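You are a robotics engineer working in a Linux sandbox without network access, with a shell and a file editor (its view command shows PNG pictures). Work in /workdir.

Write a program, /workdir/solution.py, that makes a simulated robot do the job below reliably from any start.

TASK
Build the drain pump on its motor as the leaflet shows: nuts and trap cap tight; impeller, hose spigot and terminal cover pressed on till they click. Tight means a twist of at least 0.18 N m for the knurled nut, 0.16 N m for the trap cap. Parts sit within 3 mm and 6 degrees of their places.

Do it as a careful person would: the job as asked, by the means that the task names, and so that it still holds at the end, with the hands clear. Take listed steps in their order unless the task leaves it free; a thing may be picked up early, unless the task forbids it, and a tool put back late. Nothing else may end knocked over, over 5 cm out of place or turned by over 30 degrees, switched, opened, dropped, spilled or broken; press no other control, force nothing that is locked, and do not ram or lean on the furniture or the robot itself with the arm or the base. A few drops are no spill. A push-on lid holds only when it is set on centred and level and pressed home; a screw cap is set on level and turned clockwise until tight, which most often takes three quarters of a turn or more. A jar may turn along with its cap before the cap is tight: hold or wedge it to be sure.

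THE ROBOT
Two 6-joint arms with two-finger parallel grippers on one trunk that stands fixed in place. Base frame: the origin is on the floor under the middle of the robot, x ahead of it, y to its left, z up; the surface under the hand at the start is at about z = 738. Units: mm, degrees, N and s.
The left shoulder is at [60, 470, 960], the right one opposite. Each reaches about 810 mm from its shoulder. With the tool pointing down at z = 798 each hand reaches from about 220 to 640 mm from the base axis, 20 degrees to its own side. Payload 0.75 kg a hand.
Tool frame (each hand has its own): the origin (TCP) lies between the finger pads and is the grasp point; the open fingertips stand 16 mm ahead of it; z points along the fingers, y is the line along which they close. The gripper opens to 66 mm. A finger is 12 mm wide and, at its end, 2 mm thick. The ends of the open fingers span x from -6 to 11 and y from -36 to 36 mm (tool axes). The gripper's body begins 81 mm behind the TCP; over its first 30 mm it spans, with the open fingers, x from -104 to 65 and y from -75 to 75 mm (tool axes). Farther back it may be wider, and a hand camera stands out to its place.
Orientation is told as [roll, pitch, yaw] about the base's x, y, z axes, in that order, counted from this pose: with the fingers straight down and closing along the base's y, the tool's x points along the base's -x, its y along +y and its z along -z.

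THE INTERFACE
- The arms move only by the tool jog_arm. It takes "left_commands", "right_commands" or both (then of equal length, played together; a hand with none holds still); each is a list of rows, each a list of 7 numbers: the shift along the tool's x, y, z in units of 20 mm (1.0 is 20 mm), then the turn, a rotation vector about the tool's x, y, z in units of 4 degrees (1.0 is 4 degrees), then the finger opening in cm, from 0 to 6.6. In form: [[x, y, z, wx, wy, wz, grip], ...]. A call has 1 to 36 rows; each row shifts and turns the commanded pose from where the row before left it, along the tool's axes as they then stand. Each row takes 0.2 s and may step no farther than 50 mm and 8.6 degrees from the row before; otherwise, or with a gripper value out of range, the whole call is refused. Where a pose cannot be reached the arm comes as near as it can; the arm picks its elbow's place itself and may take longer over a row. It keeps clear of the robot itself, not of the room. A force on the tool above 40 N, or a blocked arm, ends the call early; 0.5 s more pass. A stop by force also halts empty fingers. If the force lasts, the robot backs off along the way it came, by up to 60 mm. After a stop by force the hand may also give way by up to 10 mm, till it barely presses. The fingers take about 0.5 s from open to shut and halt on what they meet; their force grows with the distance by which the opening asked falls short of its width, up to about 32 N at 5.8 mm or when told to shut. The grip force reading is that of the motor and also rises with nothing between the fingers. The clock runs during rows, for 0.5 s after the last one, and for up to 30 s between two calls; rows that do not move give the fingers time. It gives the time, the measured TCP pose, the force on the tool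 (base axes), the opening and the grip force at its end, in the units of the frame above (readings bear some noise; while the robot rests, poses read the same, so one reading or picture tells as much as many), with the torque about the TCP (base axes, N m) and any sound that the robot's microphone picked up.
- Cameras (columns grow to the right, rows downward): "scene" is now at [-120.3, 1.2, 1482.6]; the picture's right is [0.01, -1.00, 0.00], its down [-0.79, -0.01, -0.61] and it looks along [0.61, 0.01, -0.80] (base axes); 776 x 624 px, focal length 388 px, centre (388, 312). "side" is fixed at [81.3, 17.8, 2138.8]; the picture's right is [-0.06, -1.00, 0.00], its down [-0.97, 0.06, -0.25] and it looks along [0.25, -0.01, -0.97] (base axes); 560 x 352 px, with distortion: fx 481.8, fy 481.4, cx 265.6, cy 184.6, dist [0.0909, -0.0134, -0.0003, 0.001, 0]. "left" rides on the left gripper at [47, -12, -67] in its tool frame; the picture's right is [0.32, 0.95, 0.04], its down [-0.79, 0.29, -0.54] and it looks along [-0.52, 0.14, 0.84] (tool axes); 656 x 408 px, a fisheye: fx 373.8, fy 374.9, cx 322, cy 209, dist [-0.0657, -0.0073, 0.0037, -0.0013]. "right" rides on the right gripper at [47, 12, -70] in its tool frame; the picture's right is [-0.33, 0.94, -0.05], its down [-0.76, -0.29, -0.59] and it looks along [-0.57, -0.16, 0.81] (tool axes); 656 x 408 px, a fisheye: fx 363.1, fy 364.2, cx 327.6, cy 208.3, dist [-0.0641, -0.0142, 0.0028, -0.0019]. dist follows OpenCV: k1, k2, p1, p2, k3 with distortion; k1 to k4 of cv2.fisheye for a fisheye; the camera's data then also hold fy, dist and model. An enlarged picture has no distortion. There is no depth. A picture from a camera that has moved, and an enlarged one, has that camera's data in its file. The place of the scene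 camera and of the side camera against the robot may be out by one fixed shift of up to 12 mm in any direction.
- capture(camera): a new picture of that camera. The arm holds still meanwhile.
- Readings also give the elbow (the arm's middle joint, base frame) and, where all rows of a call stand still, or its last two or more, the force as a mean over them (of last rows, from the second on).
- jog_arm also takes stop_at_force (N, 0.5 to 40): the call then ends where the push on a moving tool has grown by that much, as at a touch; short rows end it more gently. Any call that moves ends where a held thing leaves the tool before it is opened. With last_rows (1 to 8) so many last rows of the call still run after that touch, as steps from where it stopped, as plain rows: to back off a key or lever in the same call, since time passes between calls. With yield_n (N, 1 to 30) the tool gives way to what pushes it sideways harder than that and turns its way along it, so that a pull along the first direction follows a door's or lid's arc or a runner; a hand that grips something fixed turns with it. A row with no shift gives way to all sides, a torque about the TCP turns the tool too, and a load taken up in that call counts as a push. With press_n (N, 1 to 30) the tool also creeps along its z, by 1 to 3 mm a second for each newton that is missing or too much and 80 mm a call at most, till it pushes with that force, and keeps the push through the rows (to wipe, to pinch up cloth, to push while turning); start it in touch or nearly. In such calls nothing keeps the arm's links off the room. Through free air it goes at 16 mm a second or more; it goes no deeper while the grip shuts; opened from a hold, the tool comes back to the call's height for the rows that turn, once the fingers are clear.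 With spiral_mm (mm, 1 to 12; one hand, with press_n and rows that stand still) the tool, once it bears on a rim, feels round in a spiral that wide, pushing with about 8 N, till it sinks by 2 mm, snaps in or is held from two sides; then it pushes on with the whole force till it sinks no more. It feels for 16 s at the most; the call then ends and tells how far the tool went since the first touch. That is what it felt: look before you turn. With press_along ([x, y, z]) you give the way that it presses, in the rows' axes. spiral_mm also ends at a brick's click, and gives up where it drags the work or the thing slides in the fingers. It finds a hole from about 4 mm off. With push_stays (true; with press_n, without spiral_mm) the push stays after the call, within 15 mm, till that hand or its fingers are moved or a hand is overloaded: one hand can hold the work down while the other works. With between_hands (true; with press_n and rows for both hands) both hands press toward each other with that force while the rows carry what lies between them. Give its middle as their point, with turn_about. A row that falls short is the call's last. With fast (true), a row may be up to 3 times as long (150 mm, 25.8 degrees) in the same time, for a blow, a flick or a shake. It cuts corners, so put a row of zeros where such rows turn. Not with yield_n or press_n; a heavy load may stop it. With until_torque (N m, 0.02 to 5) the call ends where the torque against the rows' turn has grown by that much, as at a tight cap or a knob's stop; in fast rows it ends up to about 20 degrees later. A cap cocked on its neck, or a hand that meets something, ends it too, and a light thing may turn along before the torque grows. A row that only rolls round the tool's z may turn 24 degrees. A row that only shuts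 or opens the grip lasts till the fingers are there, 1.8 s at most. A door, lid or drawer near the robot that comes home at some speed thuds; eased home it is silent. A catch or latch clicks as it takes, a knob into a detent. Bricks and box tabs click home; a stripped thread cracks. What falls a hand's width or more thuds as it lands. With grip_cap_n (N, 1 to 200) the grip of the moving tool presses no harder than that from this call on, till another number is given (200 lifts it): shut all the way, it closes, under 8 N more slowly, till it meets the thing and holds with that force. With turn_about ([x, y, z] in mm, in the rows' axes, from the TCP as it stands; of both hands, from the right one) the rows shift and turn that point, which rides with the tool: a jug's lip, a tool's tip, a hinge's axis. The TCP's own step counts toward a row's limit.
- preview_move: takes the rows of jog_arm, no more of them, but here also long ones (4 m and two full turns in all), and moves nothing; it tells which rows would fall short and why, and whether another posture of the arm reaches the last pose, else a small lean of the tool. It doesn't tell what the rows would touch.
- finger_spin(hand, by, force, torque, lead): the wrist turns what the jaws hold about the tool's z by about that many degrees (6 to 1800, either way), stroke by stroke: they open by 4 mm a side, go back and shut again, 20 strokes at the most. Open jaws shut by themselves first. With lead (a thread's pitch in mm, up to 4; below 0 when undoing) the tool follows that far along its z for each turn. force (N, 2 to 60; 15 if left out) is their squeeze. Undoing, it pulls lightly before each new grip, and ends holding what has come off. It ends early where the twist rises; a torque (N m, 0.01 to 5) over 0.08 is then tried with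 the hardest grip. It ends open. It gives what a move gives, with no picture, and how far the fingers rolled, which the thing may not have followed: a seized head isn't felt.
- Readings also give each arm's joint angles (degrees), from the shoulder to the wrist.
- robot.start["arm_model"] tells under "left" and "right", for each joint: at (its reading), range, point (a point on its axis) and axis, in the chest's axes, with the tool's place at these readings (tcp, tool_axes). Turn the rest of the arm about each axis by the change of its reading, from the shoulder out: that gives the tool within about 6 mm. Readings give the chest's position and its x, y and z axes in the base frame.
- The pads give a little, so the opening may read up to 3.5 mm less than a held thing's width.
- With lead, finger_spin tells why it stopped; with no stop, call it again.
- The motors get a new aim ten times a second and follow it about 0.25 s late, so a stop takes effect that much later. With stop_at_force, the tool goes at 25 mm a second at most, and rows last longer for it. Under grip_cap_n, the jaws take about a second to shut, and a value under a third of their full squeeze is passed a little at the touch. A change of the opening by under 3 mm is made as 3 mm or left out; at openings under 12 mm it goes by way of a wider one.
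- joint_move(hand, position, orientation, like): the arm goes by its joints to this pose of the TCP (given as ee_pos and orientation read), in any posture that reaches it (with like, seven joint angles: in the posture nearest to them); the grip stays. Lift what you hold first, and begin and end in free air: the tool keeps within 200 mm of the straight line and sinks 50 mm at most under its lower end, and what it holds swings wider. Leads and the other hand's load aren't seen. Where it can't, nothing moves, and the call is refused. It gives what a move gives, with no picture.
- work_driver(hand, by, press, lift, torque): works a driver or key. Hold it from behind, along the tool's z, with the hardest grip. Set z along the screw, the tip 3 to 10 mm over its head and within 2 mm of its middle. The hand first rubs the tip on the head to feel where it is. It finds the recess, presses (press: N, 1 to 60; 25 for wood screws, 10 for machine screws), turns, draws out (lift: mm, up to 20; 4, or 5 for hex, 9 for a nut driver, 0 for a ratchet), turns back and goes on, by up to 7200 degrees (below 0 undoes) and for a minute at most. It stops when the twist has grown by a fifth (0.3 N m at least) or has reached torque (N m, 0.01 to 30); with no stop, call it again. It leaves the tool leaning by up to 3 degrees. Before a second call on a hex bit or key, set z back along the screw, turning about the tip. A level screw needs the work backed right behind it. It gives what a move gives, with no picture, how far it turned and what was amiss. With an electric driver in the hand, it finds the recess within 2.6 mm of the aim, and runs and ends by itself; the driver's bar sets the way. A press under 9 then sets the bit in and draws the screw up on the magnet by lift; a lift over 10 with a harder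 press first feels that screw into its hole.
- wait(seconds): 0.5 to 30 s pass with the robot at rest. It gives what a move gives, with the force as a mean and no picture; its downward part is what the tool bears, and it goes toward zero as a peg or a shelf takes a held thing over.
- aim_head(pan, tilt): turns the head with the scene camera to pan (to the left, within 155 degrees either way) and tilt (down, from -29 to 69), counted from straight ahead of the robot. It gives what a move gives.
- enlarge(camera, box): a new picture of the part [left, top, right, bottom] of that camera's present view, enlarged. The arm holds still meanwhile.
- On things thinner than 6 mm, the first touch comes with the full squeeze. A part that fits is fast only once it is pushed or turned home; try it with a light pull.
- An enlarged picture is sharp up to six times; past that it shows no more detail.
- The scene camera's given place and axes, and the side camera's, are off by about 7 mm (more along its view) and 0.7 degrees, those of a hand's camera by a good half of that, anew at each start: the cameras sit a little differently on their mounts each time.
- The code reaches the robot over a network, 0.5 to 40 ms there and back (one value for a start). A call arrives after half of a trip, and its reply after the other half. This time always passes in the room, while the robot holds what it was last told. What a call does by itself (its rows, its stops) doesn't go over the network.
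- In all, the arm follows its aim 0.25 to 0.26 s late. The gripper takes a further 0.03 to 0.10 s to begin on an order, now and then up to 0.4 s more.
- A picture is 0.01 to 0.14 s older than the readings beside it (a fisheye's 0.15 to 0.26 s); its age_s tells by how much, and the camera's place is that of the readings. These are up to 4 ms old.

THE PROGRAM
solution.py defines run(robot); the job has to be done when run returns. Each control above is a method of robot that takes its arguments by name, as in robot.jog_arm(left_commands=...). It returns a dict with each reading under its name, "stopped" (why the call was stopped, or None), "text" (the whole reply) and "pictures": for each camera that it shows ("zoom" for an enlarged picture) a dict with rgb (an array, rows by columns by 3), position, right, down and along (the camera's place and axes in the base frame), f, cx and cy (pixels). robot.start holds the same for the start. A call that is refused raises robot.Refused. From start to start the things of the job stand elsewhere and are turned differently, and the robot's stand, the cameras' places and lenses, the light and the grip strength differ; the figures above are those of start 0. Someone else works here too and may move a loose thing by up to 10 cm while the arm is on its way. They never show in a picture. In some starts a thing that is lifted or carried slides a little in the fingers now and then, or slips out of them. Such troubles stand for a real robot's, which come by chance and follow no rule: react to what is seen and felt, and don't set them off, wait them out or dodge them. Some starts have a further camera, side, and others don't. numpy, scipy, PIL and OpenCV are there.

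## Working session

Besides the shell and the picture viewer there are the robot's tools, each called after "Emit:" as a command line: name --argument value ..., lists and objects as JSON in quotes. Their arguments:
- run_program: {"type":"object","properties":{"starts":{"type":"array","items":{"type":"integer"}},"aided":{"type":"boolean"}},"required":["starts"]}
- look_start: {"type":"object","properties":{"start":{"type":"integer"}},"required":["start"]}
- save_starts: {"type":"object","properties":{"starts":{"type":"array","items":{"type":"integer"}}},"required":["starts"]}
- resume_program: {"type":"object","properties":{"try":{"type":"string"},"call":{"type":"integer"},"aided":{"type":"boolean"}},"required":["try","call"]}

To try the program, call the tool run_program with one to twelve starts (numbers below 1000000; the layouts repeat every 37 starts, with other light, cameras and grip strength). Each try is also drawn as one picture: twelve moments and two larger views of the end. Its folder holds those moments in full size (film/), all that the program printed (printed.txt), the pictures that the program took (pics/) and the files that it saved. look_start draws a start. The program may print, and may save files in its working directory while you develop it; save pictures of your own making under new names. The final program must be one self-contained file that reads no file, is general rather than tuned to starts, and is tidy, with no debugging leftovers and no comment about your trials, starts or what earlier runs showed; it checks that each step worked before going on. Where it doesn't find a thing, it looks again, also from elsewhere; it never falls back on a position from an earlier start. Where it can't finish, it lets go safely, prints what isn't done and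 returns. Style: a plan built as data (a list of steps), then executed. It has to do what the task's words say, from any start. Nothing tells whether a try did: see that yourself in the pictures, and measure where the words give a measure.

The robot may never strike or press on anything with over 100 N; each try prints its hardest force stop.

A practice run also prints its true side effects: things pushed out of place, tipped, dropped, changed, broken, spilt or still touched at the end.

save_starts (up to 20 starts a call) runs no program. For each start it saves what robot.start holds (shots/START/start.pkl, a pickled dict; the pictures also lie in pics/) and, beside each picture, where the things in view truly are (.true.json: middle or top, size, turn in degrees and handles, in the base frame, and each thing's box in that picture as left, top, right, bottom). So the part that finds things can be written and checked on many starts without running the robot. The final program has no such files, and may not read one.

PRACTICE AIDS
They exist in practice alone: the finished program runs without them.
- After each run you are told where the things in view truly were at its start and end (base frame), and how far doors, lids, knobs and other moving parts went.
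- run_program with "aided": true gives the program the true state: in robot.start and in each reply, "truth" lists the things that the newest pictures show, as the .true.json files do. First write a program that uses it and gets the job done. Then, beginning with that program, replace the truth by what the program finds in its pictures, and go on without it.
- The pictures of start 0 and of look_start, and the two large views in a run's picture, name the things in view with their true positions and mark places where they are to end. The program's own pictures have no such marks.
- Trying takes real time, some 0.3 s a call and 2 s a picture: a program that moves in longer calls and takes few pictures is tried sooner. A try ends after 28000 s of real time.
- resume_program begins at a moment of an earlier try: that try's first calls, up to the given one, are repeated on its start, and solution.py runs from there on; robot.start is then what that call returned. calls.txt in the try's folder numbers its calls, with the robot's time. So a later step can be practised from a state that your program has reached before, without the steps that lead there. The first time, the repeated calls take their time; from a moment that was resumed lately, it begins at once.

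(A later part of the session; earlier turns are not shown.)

```bash
cd /workdir; ls runs/* | tail -12; ls runs/003*/pics | wc -l; cat runs/003*/log.txt
```

```text
pics
printed.txt
solution.py

runs/003_start0:
calls.txt
film
film.png
log.txt
pics
printed.txt
solution.py
30
jm 5.3 [445.8, -253.8, 894.5] [0.0, 1.2, 29.5] [-9.7, -6.2, 0.2] [29.3, 22.8, 0.0, 90.6, 0.0, 67.8, -0.3] []
zero 6.0 [446.3, -253.3, 894.1] [0.0, 1.2, 29.6] [-10.0, -6.4, 0.7] [29.3, 22.9, 0.0, 90.5, 0.0, 67.8, -0.3] []
t: 6.0
left_ee_pos: [301.1, 449.6, 1045.1]
left_orientation: [0.0, 1.3, 0.0]
left_wrist_force: [9.0, -2.1, 5.4]
left_mean force: [9.31, -2.03, 5.6]
left_torque: [0.11, 0.26, 0.02]
left_width: 65.9
left_finger_force: 0.0
left_joint angles: [4.8, -21.2, 0.0, 114.3, 0.1, 88.2, 4.7]
left_elbow: [7.2, 474.2, 1261.1]
right_ee_pos: [446.3, -253.3, 894.1]
right_orientation: [0.0, 1.2, 29.6]
right_wrist_force: [-10.0, -6.4, 0.7]
right_mean force: [-9.73, -5.99, 0.73]
right_torque: [-0.19, 0.32, -0.04]
right_width: 65.9
right_finger_force: 0.0
right_joint angles: [29.3, 22.9, 0.0, 90.5, 0.0, 67.8, -0.3]
right_elbow: [210.0, -386.1, 1213.1]
right joints allow a turn about the tool's z of: [170.0, -170.0]
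chest position: [-0.1, 0.2, 960.0]
chest axes: [[1.0, 0.0, 0.0], [0.0, 1.0, 0.0], [0.0, 0.0, 1.0]]
head pan, tilt: [0.8, 52.7] ['stopped', 'text', 't', 'left_ee_pos', 'left_orientation', 'left_wrist_force', 'left_mean force', 'left_torque', 'left_width', 'left_finger_force', 'left_joint angles', 'left_elbow', 'right_ee_pos', 'right_orientation', 'right_wrist_force', 'right_mean force', 'right_torque', 'right_width', 'right_finger_force', 'right_joint angles', 'right_elbow', "right joints allow a turn about the tool's z of", 'chest position', 'chest axes', 'head pan, tilt', 'truth', 'pictures'] 0.3665444850921631
zero 6.8 [446.3, -253.3, 894.1] [0.0, 1.2, 29.6] [-8.4, -6.6, 0.6] [29.3, 22.9, 0.0, 90.5, 0.0, 67.8, -0.3] []
wait 9.3 [446.3, -253.3, 894.1] [0.0, 1.2, 29.6] [-9.6, -5.2, 0.4] [29.3, 22.9, 0.0, 90.5, 0.0, 67.8, -0.3] []
ax0 2 10.1 [446.2, -253.0, 894.2] [0.0, 1.1, 29.6] [-2.0, -1.3, 2.0] [29.3, 22.9, 0.0, 90.5, 0.0, 67.7, -0.3] []
ax0 2 10.8 [445.2, -253.8, 892.1] [0.0, 1.2, 29.6] [6.0, 3.2, 2.6] [29.3, 22.9, 0.0, 90.9, 0.0, 67.4, -0.3] []
ax0 2 11.5 [443.2, -255.0, 889.6] [0.0, 1.5, 29.6] [7.6, 4.6, 2.3] [29.3, 22.9, 0.0, 91.5, 0.0, 67.2, -0.3] []
ax0 2 12.2 [441.4, -256.0, 886.7] [0.0, 1.8, 29.6] [9.9, 4.6, 1.1] [29.3, 22.9, 0.0, 92.1, 0.0, 66.8, -0.3] []
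ax0 2 13.0 [439.6, -256.8, 884.6] [0.0, 2.1, 29.6] [11.1, 6.0, -0.4] [29.3, 22.9, 0.0, 92.5, 0.0, 66.7, -0.4] []
ax0 2 13.7 [437.4, -258.1, 882.5] [0.0, 2.4, 29.7] [12.9, 6.7, -1.8] [29.3, 22.9, 0.0, 93.1, 0.0, 66.5, -0.4] []
ax0 -2 14.4 [436.9, -258.4, 882.8] [0.0, 2.4, 29.7] [-0.5, -0.1, -3.2] [29.3, 22.8, 0.0, 93.2, 0.0, 66.5, -0.4] []
ax0 -2 15.2 [438.6, -257.3, 884.3] [0.0, 2.1, 29.7] [-4.1, -2.4, -4.5] [29.3, 22.8, 0.0, 92.9, 0.0, 66.5, -0.4] []
ax0 -2 15.9 [441.1, -255.8, 886.9] [0.0, 1.6, 29.7] [-5.8, -3.3, -4.6] [29.3, 22.8, 0.0, 92.3, 0.0, 66.6, -0.4] []
ax0 -2 16.6 [443.3, -254.4, 889.8] [0.0, 1.2, 29.7] [-8.0, -4.5, -2.6] [29.3, 22.8, 0.0, 91.7, 0.0, 66.8, -0.4] []
ax0 -2 17.4 [445.1, -253.4, 892.1] [0.0, 0.9, 29.7] [-9.6, -5.1, -1.1] [29.3, 22.8, 0.0, 91.2, 0.0, 67.0, -0.4] []
ax0 -2 18.1 [446.8, -252.4, 894.1] [0.0, 0.7, 29.7] [-10.1, -6.6, -0.8] [29.3, 22.8, 0.0, 90.7, 0.0, 67.2, -0.4] []
ax0 -2 18.9 [449.0, -251.4, 894.2] [0.0, 0.7, 29.7] [-11.5, -6.4, -1.5] [29.3, 23.2, 0.0, 90.0, 0.0, 67.5, -0.4] []
ax0 -2 19.6 [449.9, -250.8, 894.3] [0.0, 0.7, 29.7] [-11.4, -6.7, -1.7] [29.3, 23.4, 0.0, 89.6, 0.0, 67.7, -0.4] []
ax0 -2 20.3 [452.4, -249.4, 894.7] [0.0, 0.7, 29.7] [-11.1, -5.9, -1.3] [29.4, 23.9, 0.0, 88.8, 0.0, 68.0, -0.4] []
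ax0 -2 21.1 [453.8, -248.6, 894.4] [0.0, 0.6, 29.7] [-11.5, -6.5, -0.6] [29.4, 24.2, 0.0, 88.5, 0.0, 68.1, -0.4] []
ax0 -2 21.8 [455.7, -247.3, 894.1] [0.0, 0.7, 29.7] [-12.1, -6.9, -1.7] [29.4, 24.6, 0.0, 87.8, 0.0, 68.4, -0.4] []
ax0 -2 22.5 [457.8, -246.4, 894.0] [0.0, 0.7, 29.7] [-11.3, -6.4, -0.7] [29.4, 25.0, 0.0, 87.1, 0.0, 68.6, -0.4] []
ax0 2 23.3 [457.7, -246.2, 894.0] [0.0, 0.7, 29.7] [-1.4, -1.7, 1.6] [29.4, 25.0, 0.0, 87.1, 0.0, 68.6, -0.4] []
ax0 2 24.0 [457.1, -246.4, 893.5] [0.0, 0.8, 29.7] [4.7, 2.0, 2.6] [29.4, 25.0, 0.0, 87.2, 0.0, 68.6, -0.4] []
ax0 2 24.7 [453.9, -248.5, 889.9] [0.0, 1.4, 29.7] [8.2, 4.3, 1.4] [29.4, 25.0, 0.0, 88.0, 0.0, 68.5, -0.4] []
ax0 2 25.5 [451.9, -249.6, 887.2] [0.0, 1.7, 29.7] [9.8, 5.6, 0.6] [29.4, 25.0, 0.0, 88.5, 0.0, 68.2, -0.4] []
ax0 2 26.2 [450.1, -250.5, 885.1] [0.0, 2.1, 29.7] [11.4, 6.4, 0.0] [29.4, 25.0, 0.0, 89.0, 0.0, 68.1, -0.4] []
ax0 2 26.9 [447.1, -252.2, 882.2] [0.0, 2.5, 29.7] [14.0, 7.7, -1.3] [29.4, 24.9, 0.0, 89.8, 0.0, 67.9, -0.4] []
ax1 2 27.7 [446.5, -251.4, 882.3] [0.0, 2.5, 29.8] [10.2, 6.9, -1.8] [29.5, 24.9, 0.0, 89.8, 0.0, 67.8, -0.4] []
ax1 2 28.4 [445.5, -249.7, 882.4] [0.0, 2.5, 30.0] [8.4, 4.7, -2.4] [29.8, 24.9, 0.0, 89.8, 0.0, 67.8, -0.2] []
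ax1 2 29.1 [444.5, -248.1, 882.3] [0.0, 2.5, 30.0] [10.3, 5.3, -2.0] [30.0, 24.9, 0.0, 89.8, 0.0, 67.8, 0.0] []
ax1 2 29.9 [443.5, -245.8, 882.4] [0.0, 2.5, 30.0] [9.3, 4.6, -2.4] [30.3, 24.9, 0.0, 89.8, 0.0, 67.8, 0.3] []
ax1 2 30.6 [442.4, -244.3, 882.2] [0.0, 2.5, 30.0] [9.6, 4.2, -1.6] [30.5, 24.9, 0.0, 89.8, 0.0, 67.8, 0.5] []
ax1 2 31.3 [441.4, -242.9, 882.0] [-0.1, 2.5, 30.0] [10.3, 4.8, -3.0] [30.8, 24.9, 0.0, 89.8, 0.0, 67.8, 0.8] []
ax1 -2 32.1 [441.3, -242.8, 882.0] [-0.1, 2.5, 30.0] [11.7, 7.7, -1.3] [30.8, 24.9, 0.0, 89.8, 0.0, 67.8, 0.8] []
ax1 -2 32.8 [442.2, -244.0, 882.2] [-0.1, 2.5, 29.9] [11.5, 7.6, -1.2] [30.6, 24.9, 0.0, 89.8, 0.0, 67.8, 0.7] []
ax1 -2 33.5 [442.9, -245.4, 882.3] [0.0, 2.5, 29.9] [11.9, 7.8, -1.5] [30.4, 24.9, 0.0, 89.8, 0.0, 67.8, 0.5] []
ax1 -2 34.3 [443.9, -246.9, 882.3] [0.0, 2.5, 29.8] [11.6, 8.3, -0.9] [30.2, 24.9, 0.0, 89.8, 0.0, 67.8, 0.3] []
ax1 -2 35.0 [445.1, -248.9, 882.1] [0.0, 2.5, 29.8] [11.3, 7.3, -2.0] [29.9, 24.9, 0.0, 89.8, 0.0, 67.8, 0.0] []
ax1 -2 35.7 [446.1, -250.8, 882.0] [0.0, 2.5, 29.8] [11.2, 6.1, -1.6] [29.6, 24.9, 0.0, 89.8, 0.0, 67.8, -0.3] []
ax1 -2 36.5 [446.8, -252.3, 882.2] [0.0, 2.5, 29.9] [11.7, 7.0, -1.2] [29.4, 24.9, 0.0, 89.8, 0.0, 67.8, -0.5] []
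ax1 -2 37.2 [447.8, -254.1, 882.1] [0.0, 2.5, 29.9] [11.2, 7.1, -3.0] [29.1, 24.9, 0.0, 89.8, 0.0, 67.8, -0.8] []
ax1 -2 37.9 [449.1, -256.3, 882.4] [0.0, 2.5, 29.9] [12.5, 7.0, -2.0] [28.8, 24.9, 0.0, 89.9, 0.0, 67.8, -1.1] []
ax1 -2 38.7 [449.7, -257.1, 882.1] [0.0, 2.5, 29.8] [11.4, 7.4, -1.9] [28.6, 24.9, 0.0, 89.9, 0.0, 67.8, -1.2] []
ax1 -2 39.4 [450.7, -259.5, 882.1] [0.1, 2.5, 29.8] [8.8, 5.3, -2.1] [28.3, 24.9, 0.0, 89.9, 0.0, 67.8, -1.6] []
ax1 -2 40.1 [451.7, -261.5, 882.2] [0.1, 2.5, 29.8] [9.4, 5.4, -2.0] [28.0, 24.9, 0.0, 89.9, 0.0, 67.8, -1.8] []
ax1 2 40.9 [451.7, -261.6, 882.2] [0.1, 2.5, 29.8] [9.1, 4.6, -3.1] [28.0, 24.9, 0.0, 89.9, 0.0, 67.8, -1.9] []
ax1 2 41.6 [450.9, -260.1, 882.2] [0.1, 2.5, 30.0] [11.2, 5.9, -0.5] [28.2, 24.9, 0.0, 89.9, 0.0, 67.8, -1.8] []
ax1 2 42.3 [450.1, -258.3, 882.0] [0.1, 2.5, 30.0] [11.3, 5.6, -2.3] [28.5, 24.9, 0.0, 89.9, 0.0, 67.8, -1.5] []
ax1 2 43.1 [449.3, -256.6, 882.1] [0.0, 2.5, 30.0] [11.1, 5.4, -0.9] [28.7, 24.9, 0.0, 89.9, 0.0, 67.8, -1.3] []
ax1 2 43.8 [448.3, -254.7, 882.1] [0.0, 2.5, 30.0] [10.6, 4.7, -2.9] [29.0, 24.8, 0.0, 89.9, 0.0, 67.8, -1.0] []
ax1 2 44.5 [447.0, -252.9, 881.8] [0.0, 2.4, 30.0] [13.3, 7.2, -1.4] [29.3, 24.8, 0.0, 90.0, 0.0, 67.7, -0.7] []
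ax2 2 45.3 [447.3, -252.5, 881.0] [0.0, 2.3, 30.0] [12.1, 6.2, -1.2] [29.3, 24.8, 0.0, 90.1, 0.0, 67.4, -0.7] []
ax2 2 46.0 [447.7, -252.2, 880.6] [0.0, 2.1, 30.0] [11.5, 6.7, 0.3] [29.3, 24.8, 0.0, 90.2, 0.0, 67.2, -0.7] []
ax2 2 46.8 [448.0, -252.2, 880.0] [0.0, 1.9, 30.0] [9.8, 5.8, -0.5] [29.3, 24.8, 0.0, 90.3, 0.0, 66.8, -0.7] []
ax2 2 47.5 [447.3, -252.4, 878.2] [0.0, 1.9, 30.0] [9.9, 5.6, -0.5] [29.3, 24.8, 0.0, 90.7, 0.0, 66.4, -0.7] []
ax2 2 48.2 [447.7, -252.1, 878.1] [0.0, 1.7, 30.0] [8.6, 3.5, 0.8] [29.3, 24.8, 0.0, 90.7, 0.0, 66.2, -0.7] []
ax2 2 49.0 [448.2, -251.9, 877.9] [0.0, 1.5, 30.0] [7.5, 3.9, 2.1] [29.3, 24.8, 0.0, 90.8, 0.0, 65.9, -0.7] []
ax2 -2 49.7 [447.8, -252.1, 877.4] [0.0, 1.6, 30.0] [7.7, 3.6, 0.1] [29.3, 24.8, 0.0, 90.9, 0.0, 65.9, -0.7] []
ax2 -2 50.4 [447.8, -252.2, 877.4] [0.0, 1.6, 30.0] [0.9, 0.6, -2.9] [29.3, 24.8, 0.0, 90.9, 0.0, 66.0, -0.7] []
ax2 -2 51.1 [446.9, -252.6, 877.5] [0.0, 1.9, 30.0] [1.0, 0.0, -4.9] [29.3, 24.8, 0.0, 90.9, 0.0, 66.2, -0.7] []
ax2 -2 51.9 [445.9, -253.4, 877.3] [0.0, 2.2, 30.0] [-2.3, -2.8, -5.7] [29.3, 24.8, 0.0, 90.9, 0.0, 66.6, -0.7] []
ax2 -2 52.6 [445.4, -253.7, 877.7] [0.0, 2.4, 30.0] [-2.9, -0.6, -6.7] [29.3, 24.8, 0.0, 90.8, 0.0, 66.8, -0.7] []
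ax2 -2 53.4 [444.8, -253.7, 878.4] [0.0, 2.7, 30.0] [-0.9, -1.0, -7.6] [29.3, 24.8, 0.0, 90.6, 0.0, 67.2, -0.7] []
ax2 -2 54.1 [445.1, -253.7, 880.3] [0.0, 2.7, 30.0] [-0.8, -1.2, -7.6] [29.3, 24.8, 0.0, 90.4, 0.0, 67.6, -0.7] []
ax2 -2 54.8 [445.2, -253.7, 882.2] [0.0, 2.7, 30.0] [-0.7, -0.4, -6.4] [29.4, 24.6, 0.0, 90.2, 0.0, 67.9, -0.7] []
ax2 -2 55.5 [444.9, -253.6, 883.9] [0.0, 2.7, 30.0] [-0.9, -1.0, -6.4] [29.4, 24.5, 0.0, 90.2, 0.0, 68.1, -0.7] []
ax2 -2 56.3 [445.6, -253.2, 886.1] [0.0, 2.7, 30.0] [-0.6, -0.5, -7.7] [29.4, 24.4, 0.0, 89.8, 0.0, 68.5, -0.7] []
ax2 -2 57.0 [445.6, -253.1, 888.5] [0.0, 2.7, 30.0] [-0.4, 0.0, -6.4] [29.4, 24.2, 0.0, 89.6, 0.0, 68.9, -0.7] []
ax2 -2 57.8 [445.0, -253.4, 889.9] [0.0, 2.7, 30.0] [-0.2, -0.6, -7.0] [29.4, 24.0, 0.0, 89.6, 0.0, 69.1, -0.7] []
ax2 2 58.5 [445.5, -253.2, 890.3] [0.0, 2.6, 30.0] [-1.1, -0.9, -5.4] [29.4, 24.0, 0.0, 89.5, 0.0, 69.1, -0.7] []
ax2 2 59.2 [445.8, -253.1, 890.4] [0.0, 2.6, 30.0] [3.6, 1.1, -3.5] [29.4, 24.0, 0.0, 89.5, 0.0, 69.1, -0.7] []
ax2 2 60.0 [446.8, -252.3, 890.6] [0.0, 2.2, 30.0] [6.5, 3.1, -2.2] [29.4, 24.0, 0.0, 89.5, 0.0, 68.7, -0.7] []
ax2 2 60.7 [447.3, -252.1, 890.6] [0.0, 2.0, 30.0] [5.5, 2.6, -0.7] [29.4, 24.0, 0.0, 89.5, 0.0, 68.6, -0.7] []
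ax2 2 61.4 [447.7, -251.9, 889.8] [0.0, 1.8, 30.0] [8.1, 3.8, 0.2] [29.4, 24.0, 0.0, 89.6, 0.0, 68.2, -0.7] []
ax2 2 62.2 [448.9, -251.2, 889.9] [0.0, 1.5, 30.0] [7.8, 3.5, 1.8] [29.4, 24.0, 0.0, 89.6, 0.0, 67.9, -0.7] []
30.06481909751892
{'stopped': None, 'text': 'right hand would fall short: row 1 (row 1: the arm is stretched; short by 258.0 mm and 0.0 degrees; no clear posture reaches the last pose from here)', 'right hand would fall short': 'row 1 (row 1: the arm is stretched; short by 258.0 mm and 0.0 degrees; no clear posture reaches the last pose from here)', 'truth': [{'name': 'pump motor', 'centre': [507.0, -54.0, 796.0], 'size': [152.0, 188.0, 117.0], 'yaw': 87.0, 'tilt': 0, 'foot_top_z': [738.0, 855.0]}, {'name': 'magnet rotor', 'centre': [453.0, 54.0, 770.0], 'size': [20.0, 20.0, 65.0], 'yaw': 55.0, 'tilt': 0, 'foot_top_z': [738.0, 803.0]}, {'name': 'shaft seal', 'centre': [367.0, -342.0, 746.0], 'corners': [[381.0, -350.0, 738.0], [375.0, -328.0, 738.0], [353.0, -334.0, 738.0], [359.0, -355.0, 738.0]], 'top_z': 753.0}, {'name': 'gasket ring', 'centre': [343.0, 322.0, 742.0], 'corners': [[369.0, 308.0, 738.0], [357.0, 347.0, 738.0], [318.0, 336.0, 738.0], [329.0, 296.0, 738.0]], 'top_z': 746.0}, {'name': 'pump housing', 'centre': [629.0, 175.0, 776.0], 'size': [133.0, 117.0, 77.0], 'yaw': -157.0, 'tilt': 0, 'foot_top_z': [738.0, 815.0]}, {'name': 'check valve', 'centre': [437.0, -190.0, 751.0], 'size': [18.0, 18.0, 26.0], 'yaw': 127.0, 'tilt': 0, 'foot_top_z': [738.0, 764.0]}, {'name': 'coin strainer', 'centre': [389.0, -230.0, 758.0], 'size': [38.0, 38.0, 41.0], 'yaw': 20.0, 'tilt': 0, 'foot_top_z': [738.0, 778.0]}, {'name': 'impeller', 'centre': [314.0, -90.0, 749.0], 'size': [45.0, 45.0, 22.0], 'yaw': 75.0, 'tilt': 0, 'foot_top_z': [738.0, 760.0]}, {'name':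 'knurled nut', 'centre': [501.0, -404.0, 746.0], 'size': [25.0, 25.0, 16.0], 'yaw': -140.0, 'tilt': 0, 'foot_top_z': [738.0, 754.0]}, {'name': 'knurled nut', 'centre': [351.0, -13.0, 746.0], 'size': [25.0, 25.0, 16.0], 'yaw': 32.0, 'tilt': 0, 'foot_top_z': [738.0, 754.0]}, {'name': 'knurled nut', 'centre': [315.0, -311.0, 746.0], 'size': [25.0, 25.0, 16.0], 'yaw': -152.0, 'tilt': 0, 'foot_top_z': [738.0, 754.0]}, {'name': 'hose spigot', 'centre': [585.0, 367.0, 755.0], 'size': [33.0, 33.0, 53.0], 'yaw': -65.0, 'tilt': 90, 'foot_top_z': [738.0, 771.0]}, {'name': 'trap cap', 'centre': [565.0, -214.0, 753.0], 'size': [57.0, 57.0, 29.0], 'yaw': -40.0, 'tilt': 0, 'foot_top_z': [738.0, 767.0]}, {'name': 'terminal cover', 'centre': [437.0, 140.0, 748.0], 'size': [37.0, 23.0, 20.0], 'yaw': -31.0, 'tilt': 0, 'foot_top_z': [738.0, 758.0]}, {'name': 'rotor block', 'centre': [353.0, 61.0, 748.0], 'size': [61.0, 61.0, 20.0], 'yaw': -73.0, 'tilt': 0, 'foot_top_z': [738.0, 758.0]}, {'name': 'leaflet', 'centre': [797.0, -157.0, 864.0], 'size': [398.0, 183.0, 251.0], 'yaw': -84.0, 'tilt': 0, 'foot_top_z': [738.0, 989.0]}], 'pictures': {}}
```

```bash
cd /workdir && cat > mont.py <<'E'
import sys,cv2,numpy as np,glob
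def mont(ims,cols,w,out='tmp/g.png',labels=None):
    L=[]
    for i,im in enumerate(ims):
        if isinstance(im,str):
            lab=im.split('/')[-1]; im=cv2.imread(im)
        else: lab=labels[i] if labels else str(i)
        im=cv2.resize(im,(w,int(round(im.shape[0]*w/im.shape[1]))),interpolation=cv2.INTER_AREA if w<im.shape[1] else cv2.INTER_CUBIC)
        cv2.putText(im,lab,(2,12),0,0.45,(0,0,0),3);cv2.putText(im,lab,(2,12),0,0.45,(0,255,255),1)
        L.append(im)
    h=max(i.shape[0] for i in L)
    L=[np.pad(i,((0,h-i.shape[0]),(0,0),(0,0))) for i in L]
    while len(L)%cols: L.append(np.zeros_like(L[0]))
    cv2.imwrite(out,np.vstack([np.hstack(L[i:i+cols]) for i in range(0,len(L),cols)]))
if __name__=='__main__':
    mont(sys.argv[3:],int(sys.argv[1]),int(sys.argv[2]))
E
python3 mont.py 4 460 runs/003*/pics/*zoom.png
```

```text
(no output)
```

View /workdir/tmp/g.png

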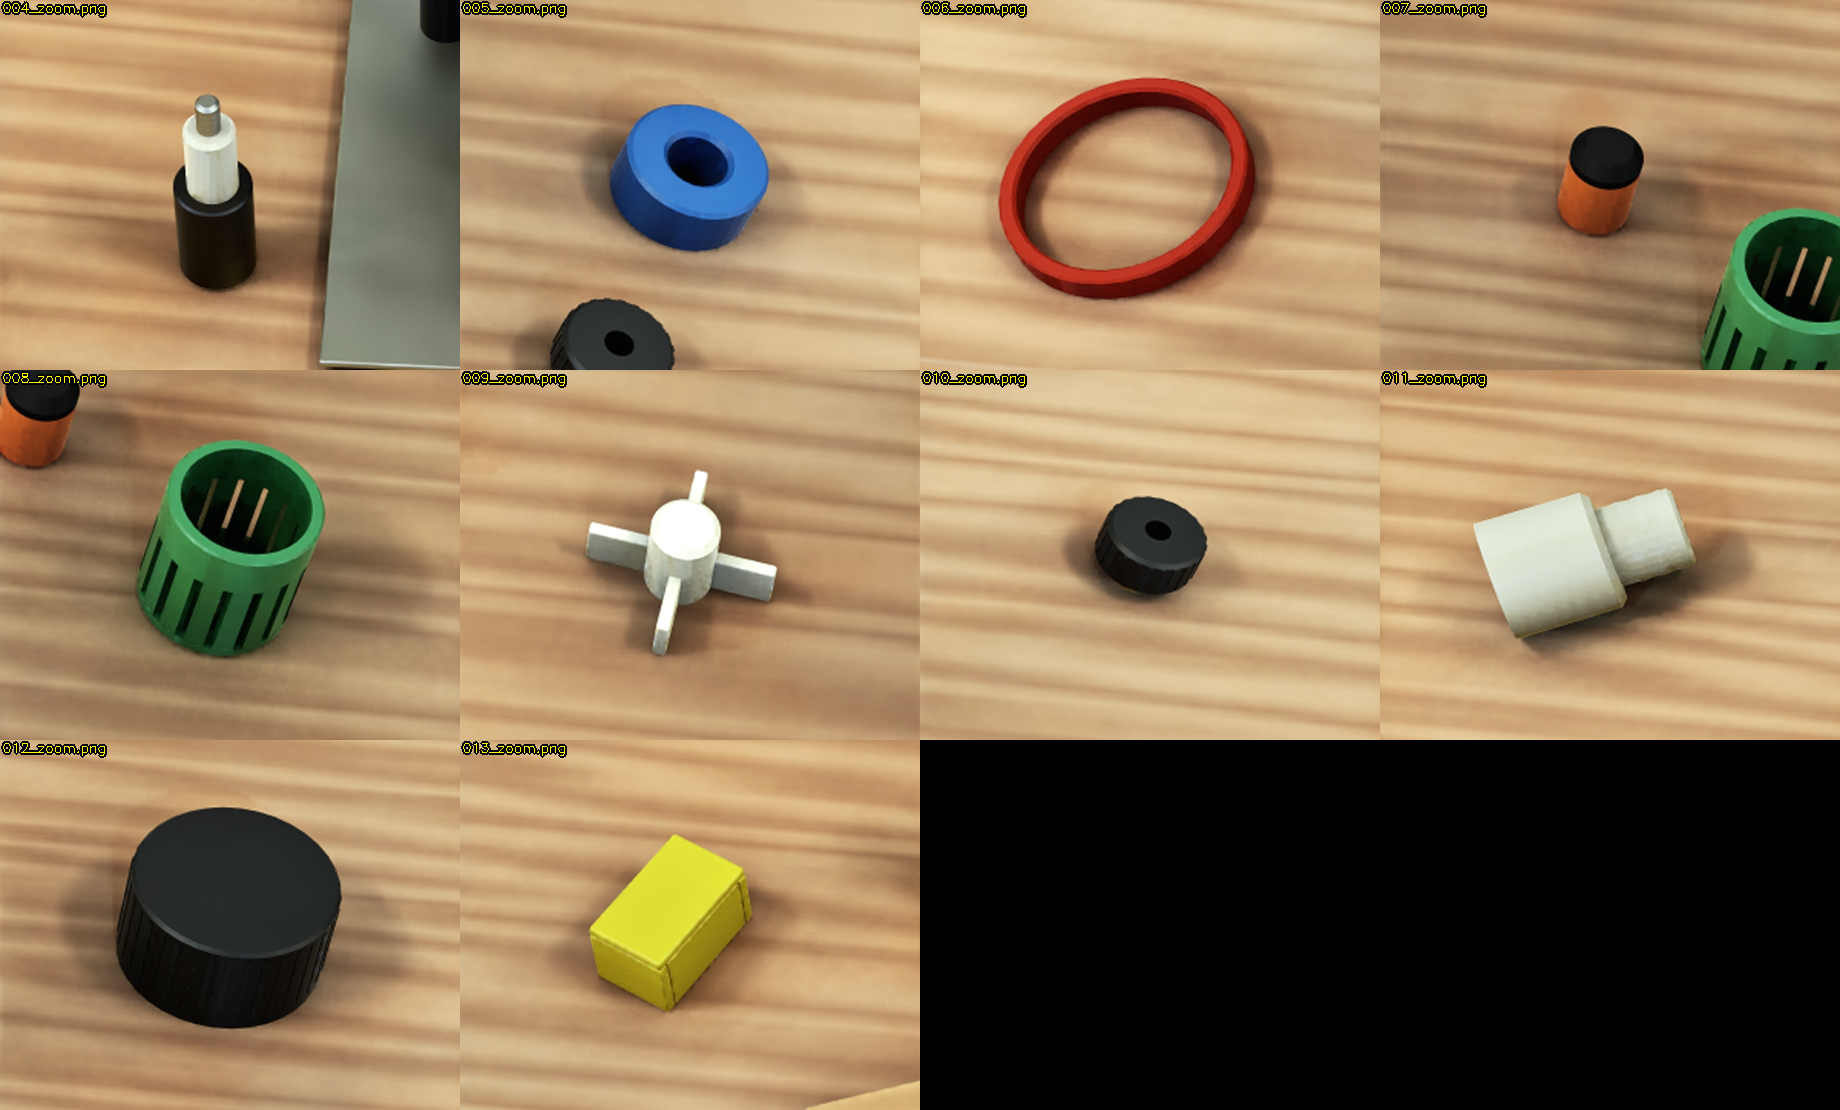

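```bash
cd /workdir && cat > solution.py <<'E'
import numpy as np, pickle, time, cv2, os
from scipy.spatial.transform import Rotation as Ro
def proj(c,P):
    d=np.array(P)-c['position']; x,y,z=d@c['right'],d@c['down'],d@c['along']
    if c.get('model')=='fisheye':
        r=np.hypot(x,y); th=np.arctan2(r,z); k=c['dist']; td=th*(1+k[0]*th**2+k[1]*th**4+k[2]*th**6+k[3]*th**8)
        return np.array([c['cx']+c['f']*td*x/r,c['cy']+c['fy']*td*y/r])
    return np.array([c['cx']+c['f']*x/z,c['cy']+c['f']*y/z])
def run(robot):
    t0=time.time()
    D=[]
    def keep(tag,r,key,rd=None):
        p=dict(r['pictures'][key]); p['rgb']=cv2.imencode('.jpg',p['rgb'],[1,97])[1]
        D.append(dict(tag=tag,pic=p,truth=r.get('truth'),rd=rd)); return r['pictures'][key]
    r = robot.joint_move(hand='left', position=[280,500,1060], orientation=[0,0,0])
    r = robot.joint_move(hand='right', position=[280,-500,1060], orientation=[0,0,0])
    r = robot.aim_head(pan=0,tilt=53)
    r = robot.capture(camera='scene'); c=keep('scene',r,'scene'); T=r['truth']
    for x in (310,580):
        for y in (450,150,-150,-450):
            uv=np.array([proj(c,[x+a*170,y+b*180,z]) for a in(-1,1) for b in(-1,1) for z in (738,780)])
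            b=np.r_[np.maximum(uv.min(0),0),np.minimum(uv.max(0),[776,624])]
            keep('tile',robot.enlarge(camera='scene',box=[int(i) for i in b]),'zoom')
    for t in T:
        u,v=proj(c,t['centre'])
        if t['name'] in('pump motor','pump housing','hose spigot'):
            keep(t['name'],robot.enlarge(camera='scene', box=[int(u-64),int(v-52),int(u+64),int(v+52)]),'zoom')
    m=[t for t in T if t['name']=='pump motor'][0]; M=np.array(m['centre'])
    u,v=proj(c,[730,-30,860]); keep('leaf',robot.enlarge(camera='scene', box=[int(u-125),int(v-80),int(u+125),int(v+80)]),'zoom')
    rng=np.random.default_rng(int(M[0]))
    for hand,sg in(('right',-1),('left',1)):
        az=np.degrees(np.arctan2(M[1]-sg*470,M[0]-60))
        for i,dy in enumerate([0,-30,-70,-110,-60,-10,30,70,110,50,0,0]):
            yaw=az+dy; d=rng.uniform(90,170)
            rpy=[rng.uniform(-12,12),rng.uniform(-12,15),yaw] if i%2 else [0,0,yaw]
            R=Ro.from_euler('xyz',rpy,degrees=True).as_matrix()@np.diag([-1,1,-1])
            P=M+[0,0,20]-R@np.array([-0.25*d+20,0,d]); P[2]=max(P[2],M[2]+115)
            try: rd=robot.joint_move(hand=hand,position=P.tolist(),orientation=[float(a) for a in rpy])
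            except robot.Refused as e: continue
            rd=robot.wait(seconds=0.6); rd={k:v for k,v in rd.items() if k not in('truth','pictures','text')}
            h=keep(hand,robot.capture(camera=hand),hand,rd)
            u,v=proj(h,M+[0,0,15]); v=max(v,110)
            keep(hand+'zoom',robot.enlarge(camera=hand,box=[int(u-177),int(v-110),int(u+177),int(v+110)]),'zoom',rd)
        robot.joint_move(hand=hand, position=[280,sg*500,1060], orientation=[0,0,0])
    pickle.dump(D,open('data.pkl','wb'))
    print(time.time()-t0,os.getcwd())
E
```

```text
(no output)
```

Emit:
run_program --starts '[0,1,2,3,4,5,7,9]' --aided true

```text
start 0: the program ran to its end; ended at 14 s after 48 calls; force stops 0; side effects: none; picture: runs/004_start0/film.png
truly, at the start (base frame, mm): pump motor middle [507.0, -54.0, 796.0], turned 87.0 degrees; magnet rotor middle [453.0, 54.0, 770.0], turned 55.0 degrees; shaft seal middle [367.0, -342.0, 746.0]; gasket ring middle [343.0, 322.0, 742.0]; pump housing middle [629.0, 175.0, 776.0], turned -157.0 degrees; check valve middle [437.0, -190.0, 751.0], turned 127.0 degrees; coin strainer middle [389.0, -230.0, 758.0], turned 20.0 degrees; impeller middle [314.0, -90.0, 749.0], turned 75.0 degrees; knurled nut middle [501.0, -404.0, 746.0], turned -140.0 degrees; knurled nut middle [351.0, -13.0, 746.0], turned 32.0 degrees; knurled nut middle [315.0, -311.0, 746.0], turned -152.0 degrees; hose spigot middle [585.0, 367.0, 755.0], turned -65.0 degrees; trap cap middle [565.0, -214.0, 753.0], turned -40.0 degrees; terminal cover middle [437.0, 140.0, 748.0], turned -31.0 degrees; rotor block middle [353.0, 61.0, 748.0], turned -73.0 degrees
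truly, at the end (base frame, mm): pump motor middle [507.0, -54.0, 796.0], turned 87.0 degrees; magnet rotor middle [453.0, 54.0, 770.0], turned 55.0 degrees; shaft seal middle [367.0, -342.0, 746.0]; gasket ring middle [343.0, 322.0, 742.0]; pump housing middle [629.0, 175.0, 776.0], turned -157.0 degrees; check valve middle [437.0, -190.0, 751.0], turned 127.0 degrees; coin strainer middle [389.0, -230.0, 758.0], turned 20.0 degrees; impeller middle [314.0, -90.0, 749.0], turned 75.0 degrees; knurled nut middle [501.0, -404.0, 746.0], turned -140.0 degrees; knurled nut middle [351.0, -13.0, 746.0], turned 32.0 degrees; knurled nut middle [315.0, -311.0, 746.0], turned -152.0 degrees; hose spigot middle [585.0, 367.0, 755.0], turned -65.0 degrees; trap cap middle [565.0, -214.0, 753.0], turned -40.0 degrees; terminal cover middle [437.0, 140.0, 748.0], turned -31.0 degrees
19.434287309646606 /workdir/runs/004_start0

start 1: the program ran to its end; ended at 44 s after 78 calls; force stops 0; side effects: none; picture: runs/004_start1/film.png
truly, at the start (base frame, mm): pump motor middle [409.0, -9.0, 798.0], turned 90.0 degrees; magnet rotor middle [287.0, 277.0, 774.0], turned -37.0 degrees; shaft seal middle [383.0, -306.0, 751.0]; gasket ring middle [336.0, 397.0, 747.0]; pump housing middle [528.0, 209.0, 780.0], turned 87.0 degrees; check valve middle [539.0, -285.0, 756.0], turned -9.0 degrees; coin strainer middle [422.0, -414.0, 763.0], turned -139.0 degrees; impeller middle [569.0, -31.0, 754.0], turned -152.0 degrees; knurled nut middle [397.0, 132.0, 751.0], turned 165.0 degrees; knurled nut middle [353.0, -145.0, 751.0], turned 133.0 degrees; knurled nut middle [382.0, 183.0, 751.0], turned 50.0 degrees; hose spigot middle [530.0, -141.0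, 759.0], turned -50.0 degrees; trap cap middle [291.0, -495.0, 757.0], turned -15.0 degrees; terminal cover middle [466.0, -344.0, 753.0], turned -106.0 degrees; rotor block middle [319.0, 147.0, 772.0], turned 97.0 degrees; leaflet middle [749.0, -11.0, 878.0], turned -83.0 degrees
truly, at the end (base frame, mm): pump motor middle [409.0, -9.0, 798.0], turned 90.0 degrees; magnet rotor middle [287.0, 277.0, 774.0], turned -37.0 degrees; shaft seal middle [383.0, -306.0, 751.0]; gasket ring middle [336.0, 397.0, 747.0]; pump housing middle [528.0, 209.0, 780.0], turned 87.0 degrees; check valve middle [539.0, -285.0, 756.0], turned -9.0 degrees; coin strainer middle [422.0, -414.0, 763.0], turned -139.0 degrees; impeller middle [569.0, -31.0, 754.0], turned -152.0 degrees; knurled nut middle [397.0, 132.0, 751.0], turned 165.0 degrees; knurled nut middle [353.0, -145.0, 751.0], turned 133.0 degrees; knurled nut middle [382.0, 183.0, 751.0], turned 50.0 degrees; hose spigot middle [530.0, -141.0, 759.0], turned -50.0 degrees; trap cap middle [291.0, -495.0, 757.0], turned -15.0 degrees; terminal cover middle [466.0, -344.0, 753.0], turned -106.0 degrees
49.53999066352844 /workdir/runs/004_start1

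start 2: the program ran to its end; ended at 44 s after 81 calls; force stops 0; side effects: none; picture: runs/004_start2/film.png
truly, at the start (base frame, mm): pump motor middle [366.0, -43.0, 806.0], turned 87.0 degrees; magnet rotor middle [317.0, 391.0, 778.0], turned 15.0 degrees; shaft seal middle [345.0, -280.0, 752.0]; gasket ring middle [475.0, 308.0, 747.0]; pump housing middle [489.0, 125.0, 785.0], turned 82.0 degrees; check valve middle [366.0, 96.0, 758.0], turned -90.0 degrees; coin strainer middle [572.0, -119.0, 765.0], turned -45.0 degrees; impeller middle [342.0, -441.0, 755.0], turned 41.0 degrees; knurled nut middle [451.0, 443.0, 752.0], turned 34.0 degrees; knurled nut middle [403.0, 191.0, 752.0], turned 102.0 degrees; knurled nut middle [231.0, -289.0, 752.0], turned -34.0 degrees; hose spigot middle [244.0, -339.0, 761.0], turned -176.0 degrees; trap cap middle [558.0, -414.0, 759.0], turned 13.0 degrees; terminal cover middle [417.0, -258.0, 754.0], turned 31.0 degrees; rotor block middle [331.0, 216.0, 754.0], turned -129.0 degrees
truly, at the end (base frame, mm): pump motor middle [366.0, -43.0, 806.0], turned 87.0 degrees; magnet rotor middle [317.0, 391.0, 778.0], turned 15.0 degrees; shaft seal middle [345.0, -280.0, 752.0]; gasket ring middle [475.0, 308.0, 747.0]; pump housing middle [489.0, 125.0, 785.0], turned 82.0 degrees; check valve middle [366.0, 96.0, 758.0], turned -90.0 degrees; coin strainer middle [572.0, -119.0, 765.0], turned -45.0 degrees; impeller middle [342.0, -441.0, 755.0], turned 41.0 degrees; knurled nut middle [451.0, 443.0, 752.0], turned 34.0 degrees; knurled nut middle [403.0, 191.0, 752.0], turned 102.0 degrees; knurled nut middle [231.0, -289.0, 752.0], turned -34.0 degrees; hose spigot middle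 [244.0, -339.0, 761.0], turned -176.0 degrees; trap cap middle [558.0, -414.0, 759.0], turned 13.0 degrees; terminal cover middle [417.0, -258.0, 754.0], turned 31.0 degrees; rotor block middle [331.0, 216.0, 754.0], turned -129.0 degrees
51.63712430000305 /workdir/runs/004_start2

start 3: the program ran to its end; ended at 38 s after 78 calls; force stops 0; side effects: none; picture: runs/004_start3/film.png
truly, at the start (base frame, mm): pump motor middle [430.0, -120.0, 794.0], turned -15.0 degrees; magnet rotor middle [274.0, 63.0, 767.0], turned -72.0 degrees; shaft seal middle [341.0, -390.0, 741.0]; gasket ring middle [542.0, 294.0, 737.0]; pump housing middle [477.0, 124.0, 774.0], turned -124.0 degrees; check valve middle [267.0, -251.0, 747.0], turned 22.0 degrees; coin strainer middle [545.0, -430.0, 755.0], turned 48.0 degrees; impeller middle [625.0, -284.0, 745.0], turned 90.0 degrees; knurled nut middle [290.0, 251.0, 742.0], turned -4.0 degrees; knurled nut middle [402.0, 394.0, 742.0], turned 14.0 degrees; knurled nut middle [261.0, -416.0, 742.0], turned -173.0 degrees; hose spigot middle [395.0, -429.0, 751.0], turned 76.0 degrees; trap cap middle [489.0, -327.0, 749.0], turned -98.0 degrees; terminal cover middle [333.0, -325.0, 744.0], turned -19.0 degrees; rotor block middle [353.0, 186.0, 744.0], turned -115.0 degrees; leaflet middle [728.0, 9.0, 874.0], turned -95.0 degrees
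truly, at the end (base frame, mm): pump motor middle [430.0, -120.0, 794.0], turned -15.0 degrees; magnet rotor middle [274.0, 63.0, 767.0], turned -72.0 degrees; shaft seal middle [341.0, -390.0, 741.0]; gasket ring middle [542.0, 294.0, 737.0]; pump housing middle [477.0, 124.0, 774.0], turned -124.0 degrees; check valve middle [267.0, -251.0, 747.0], turned 22.0 degrees; coin strainer middle [545.0, -430.0, 755.0], turned 48.0 degrees; impeller middle [625.0, -284.0, 745.0], turned 90.0 degrees; knurled nut middle [290.0, 251.0, 742.0], turned -4.0 degrees; knurled nut middle [402.0, 394.0, 742.0], turned 14.0 degrees; knurled nut middle [261.0, -416.0, 742.0], turned -173.0 degrees; hose spigot middle [395.0, -429.0, 751.0], turned 76.0 degrees; trap cap middle [489.0, -327.0, 749.0], turned -98.0 degrees; terminal cover middle [333.0, -325.0, 744.0], turned -19.0 degrees; rotor block middle [353.0, 186.0, 744.0], turned -115.0 degrees
45.93264174461365 /workdir/runs/004_start3

start 4: the program ran to its end; ended at 43 s after 78 calls; force stops 0; side effects: none; picture: runs/004_start4/film.png
truly, at the start (base frame, mm): pump motor middle [415.0, 23.0, 790.0], turned -109.0 degrees; magnet rotor middle [285.0, 290.0, 765.0], turned 141.0 degrees; shaft seal middle [418.0, 421.0, 740.0]; gasket ring middle [306.0, 370.0, 737.0]; pump housing middle [507.0, 201.0, 770.0], turned 134.0 degrees; check valve middle [403.0, -171.0, 746.0], turned 7.0 degrees; coin strainer middle [439.0, -333.0, 753.0], turned 174.0 degrees; impeller middle [246.0, -410.0, 744.0], turned 88.0 degrees; knurled nut middle [558.0, -93.0, 741.0], turned 8.0 degrees; knurled nut middle [403.0, -130.0, 741.0], turned -134.0 degrees; knurled nut middle [261.0, -64.0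, 741.0], turned 26.0 degrees; hose spigot middle [312.0, -171.0, 749.0], turned 126.0 degrees; trap cap middle [340.0, -365.0, 747.0], turned -89.0 degrees; terminal cover middle [625.0, 315.0, 743.0], turned 73.0 degrees; rotor block middle [359.0, 214.0, 743.0], turned -128.0 degrees; rubber mount middle [674.0, -539.0, 746.0], turned -47.0 degrees
truly, at the end (base frame, mm): pump motor middle [415.0, 23.0, 790.0], turned -109.0 degrees; magnet rotor middle [285.0, 290.0, 765.0], turned 141.0 degrees; shaft seal middle [418.0, 421.0, 740.0]; gasket ring middle [306.0, 370.0, 737.0]; pump housing middle [507.0, 201.0, 770.0], turned 134.0 degrees; check valve middle [403.0, -171.0, 746.0], turned 7.0 degrees; coin strainer middle [439.0, -333.0, 753.0], turned 174.0 degrees; impeller middle [246.0, -410.0, 744.0], turned 88.0 degrees; knurled nut middle [558.0, -93.0, 741.0], turned 8.0 degrees; knurled nut middle [403.0, -130.0, 741.0], turned -134.0 degrees; knurled nut middle [261.0, -64.0, 741.0], turned 26.0 degrees; hose spigot middle [312.0, -171.0, 749.0], turned 126.0 degrees; trap cap middle [340.0, -365.0, 747.0], turned -89.0 degrees; terminal cover middle [625.0, 315.0, 743.0], turned 73.0 degrees; rotor block middle [359.0, 214.0, 743.0], turned -128.0 degrees
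48.52195072174072 /workdir/runs/004_start4

start 5: the program ran to its end; ended at 39 s after 72 calls; force stops 0; side effects: none; picture: runs/004_start5/film.png
truly, at the start (base frame, mm): pump motor middle [405.0, 19.0, 799.0], turned -175.0 degrees; magnet rotor middle [410.0, 352.0, 772.0], turned -111.0 degrees; shaft seal middle [464.0, 457.0, 747.0]; gasket ring middle [580.0, 373.0, 743.0]; pump housing middle [527.0, 228.0, 778.0], turned 99.0 degrees; check valve middle [353.0, -153.0, 753.0], turned -19.0 degrees; coin strainer middle [583.0, 60.0, 760.0], turned 76.0 degrees; impeller middle [400.0, 264.0, 751.0], turned -174.0 degrees; knurled nut middle [409.0, -311.0, 747.0], turned -40.0 degrees; knurled nut middle [332.0, -286.0, 747.0], turned -165.0 degrees; knurled nut middle [555.0, -202.0, 747.0], turned -127.0 degrees; hose spigot middle [485.0, -200.0, 756.0], turned -147.0 degrees; trap cap middle [275.0, -384.0, 754.0], turned -155.0 degrees; terminal cover middle [539.0, -74.0, 750.0], turned -31.0 degrees; rotor block middle [347.0, 204.0, 750.0], turned -94.0 degrees
truly, at the end (base frame, mm): pump motor middle [405.0, 19.0, 799.0], turned -175.0 degrees; magnet rotor middle [410.0, 352.0, 772.0], turned -111.0 degrees; shaft seal middle [464.0, 457.0, 747.0]; gasket ring middle [580.0, 373.0, 743.0]; pump housing middle [527.0, 228.0, 778.0], turned 99.0 degrees; check valve middle [353.0, -153.0, 753.0], turned -19.0 degrees; coin strainer middle [583.0, 60.0, 760.0], turned 76.0 degrees; impeller middle [400.0, 264.0, 751.0], turned -174.0 degrees; knurled nut middle [409.0, -311.0, 747.0], turned -40.0 degrees; knurled nut middle [332.0, -286.0, 747.0], turned -165.0 degrees; knurled nut middle [555.0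, -202.0, 747.0], turned -127.0 degrees; hose spigot middle [485.0, -200.0, 756.0], turned -147.0 degrees; trap cap middle [275.0, -384.0, 754.0], turned -155.0 degrees; terminal cover middle [539.0, -74.0, 750.0], turned -31.0 degrees; rotor block middle [347.0, 204.0, 750.0], turned -94.0 degrees
44.7400438785553 /workdir/runs/004_start5

start 7: the program ran to its end; ended at 31 s after 66 calls; force stops 0; side effects: none; picture: runs/004_start7/film.png
truly, at the start (base frame, mm): pump motor middle [490.0, 81.0, 796.0], turned -74.0 degrees; magnet rotor middle [287.0, 134.0, 771.0], turned -116.0 degrees; shaft seal middle [458.0, 471.0, 747.0]; gasket ring middle [341.0, 351.0, 743.0]; pump housing middle [558.0, 288.0, 777.0], turned 93.0 degrees; check valve middle [504.0, -279.0, 752.0], turned -107.0 degrees; coin strainer middle [486.0, -394.0, 759.0], turned 131.0 degrees; impeller middle [355.0, 462.0, 750.0], turned 141.0 degrees; knurled nut middle [299.0, -12.0, 747.0], turned -173.0 degrees; knurled nut middle [325.0, -143.0, 747.0], turned -36.0 degrees; knurled nut middle [361.0, -471.0, 747.0], turned 124.0 degrees; hose spigot middle [399.0, -138.0, 756.0], turned -19.0 degrees; trap cap middle [237.0, -373.0, 754.0], turned -104.0 degrees; terminal cover middle [562.0, -141.0, 749.0], turned 163.0 degrees; rotor block middle [334.0, 247.0, 749.0], turned -50.0 degrees
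truly, at the end (base frame, mm): pump motor middle [490.0, 81.0, 796.0], turned -74.0 degrees; magnet rotor middle [287.0, 134.0, 771.0], turned -116.0 degrees; shaft seal middle [458.0, 471.0, 747.0]; gasket ring middle [341.0, 351.0, 743.0]; pump housing middle [558.0, 288.0, 777.0], turned 93.0 degrees; check valve middle [504.0, -279.0, 752.0], turned -107.0 degrees; coin strainer middle [486.0, -394.0, 759.0], turned 131.0 degrees; impeller middle [355.0, 462.0, 750.0], turned 141.0 degrees; knurled nut middle [299.0, -12.0, 747.0], turned -173.0 degrees; knurled nut middle [325.0, -143.0, 747.0], turned -36.0 degrees; knurled nut middle [361.0, -471.0, 747.0], turned 124.0 degrees; hose spigot middle [399.0, -138.0, 756.0], turned -19.0 degrees; trap cap middle [237.0, -373.0, 754.0], turned -104.0 degrees; terminal cover middle [562.0, -141.0, 749.0], turned 163.0 degrees; rotor block middle [334.0, 247.0, 749.0], turned -50.0 degrees
36.65033531188965 /workdir/runs/004_start7

start 9: the program ran to its end; ended at 42 s after 78 calls; force stops 0; side effects: none; picture: runs/004_start9/film.png
truly, at the start (base frame, mm): pump motor middle [426.0, -41.0, 789.0], turned -93.0 degrees; magnet rotor middle [396.0, 230.0, 765.0], turned -138.0 degrees; shaft seal middle [296.0, 420.0, 742.0]; gasket ring middle [435.0, 402.0, 739.0]; pump housing middle [490.0, 173.0, 771.0], turned -7.0 degrees; check valve middle [310.0, 19.0, 747.0], turned -77.0 degrees; coin strainer middle [315.0, -353.0, 754.0], turned -161.0 degrees; impeller middle [317.0, -415.0, 745.0], turned -141.0 degrees; knurled nut middle [558.0, -189.0, 743.0], turned 113.0 degrees; knurled nut middle [367.0, 260.0, 743.0], turned -93.0 degrees; knurled nut middle [550.0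, -328.0, 743.0], turned -21.0 degrees; hose spigot middle [490.0, -397.0, 751.0], turned 49.0 degrees; trap cap middle [464.0, -197.0, 749.0], turned -131.0 degrees; terminal cover middle [378.0, -201.0, 744.0], turned 60.0 degrees; rotor block middle [355.0, 154.0, 744.0], turned -55.0 degrees
truly, at the end (base frame, mm): pump motor middle [426.0, -41.0, 789.0], turned -93.0 degrees; magnet rotor middle [396.0, 230.0, 765.0], turned -138.0 degrees; shaft seal middle [296.0, 420.0, 742.0]; gasket ring middle [435.0, 402.0, 739.0]; pump housing middle [490.0, 173.0, 771.0], turned -7.0 degrees; check valve middle [310.0, 19.0, 747.0], turned -77.0 degrees; coin strainer middle [315.0, -353.0, 754.0], turned -161.0 degrees; impeller middle [317.0, -415.0, 745.0], turned -141.0 degrees; knurled nut middle [558.0, -189.0, 743.0], turned 113.0 degrees; knurled nut middle [367.0, 260.0, 743.0], turned -93.0 degrees; knurled nut middle [550.0, -328.0, 743.0], turned -21.0 degrees; hose spigot middle [490.0, -397.0, 751.0], turned 49.0 degrees; trap cap middle [464.0, -197.0, 749.0], turned -131.0 degrees; terminal cover middle [378.0, -201.0, 744.0], turned 60.0 degrees
47.67002725601196 /workdir/runs/004_start9
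```

```bash
cd /workdir; ls -la runs/*start1; ls runs/*start1/pics | wc -l; df -h /workdir
```

```text
total 6352
drwxr-xr-x  4 agent agent    4096 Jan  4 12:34 .
drwxr-xr-x 12 agent agent    4096 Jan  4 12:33 ..
-rw-r--r--  1 agent agent    1172 Jan  1  1970 calls.txt
-rw-r--r--  1 agent agent 5313696 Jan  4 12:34 data.pkl
drwxr-xr-x  2 agent agent    4096 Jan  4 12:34 film
-rw-r--r--  1 agent agent 1158168 Jan  1  1970 film.png
drwxr-xr-x  2 agent agent    4096 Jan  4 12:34 pics
-rw-r--r--  1 agent agent      43 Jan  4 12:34 printed.txt
-rw-r--r--  1 agent agent    2926 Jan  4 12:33 solution.py
82
Filesystem      Size  Used Avail Use% Mounted on
/dev/vda        252G  1.7G   80G   3% /
```

```bash
cd /workdir
python3 - <<'E'
import pickle,cv2,numpy as np
from mont import mont
def dec(p): return cv2.imdecode(p['rgb'],1)[:,:,::-1].copy()
D=pickle.load(open('runs/004_start2/data.pkl','rb'))
L=[d for d in D if d['tag'].startswith('right')]
mont([dec(d['pic']) for d in L[0:2]+L[6:8]+L[16:18]],2,656)
for d in L[:2]: print({k:v for k,v in d['pic'].items() if k!='rgb'})
ims=[]
for s in (1,2,3,4,5,7):
    D=pickle.load(open(f'runs/004_start{s}/data.pkl','rb'))
    ims.append(dec([d for d in D if d['tag']=='leaf'][0]['pic'])[50:560])
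mont(ims,3,640,'tmp/h.png')
E
```

```text
{'position': array([321.9, -78.3, 990.4]), 'right': array([-0.6903,  0.7211, -0.0589]), 'down': array([0.5275, 0.5574, 0.6412]), 'along': array([ 0.4951,  0.4115, -0.7652]), 'f': 376.6, 'cx': 325.3, 'cy': 207.2, 'fy': 377.7, 'dist': array([-0.069 , -0.0154,  0.0036, -0.0011]), 'model': 'fisheye', 'age_s': 0.228}
{'position': array([321.9, -78.3, 990.4]), 'right': array([-0.6903,  0.7211, -0.0589]), 'down': array([0.5275, 0.5574, 0.6412]), 'along': array([ 0.4951,  0.4115, -0.7652]), 'f': 534.3, 'cx': 304.7, 'cy': 512.0, 'age_s': 0.225}
```

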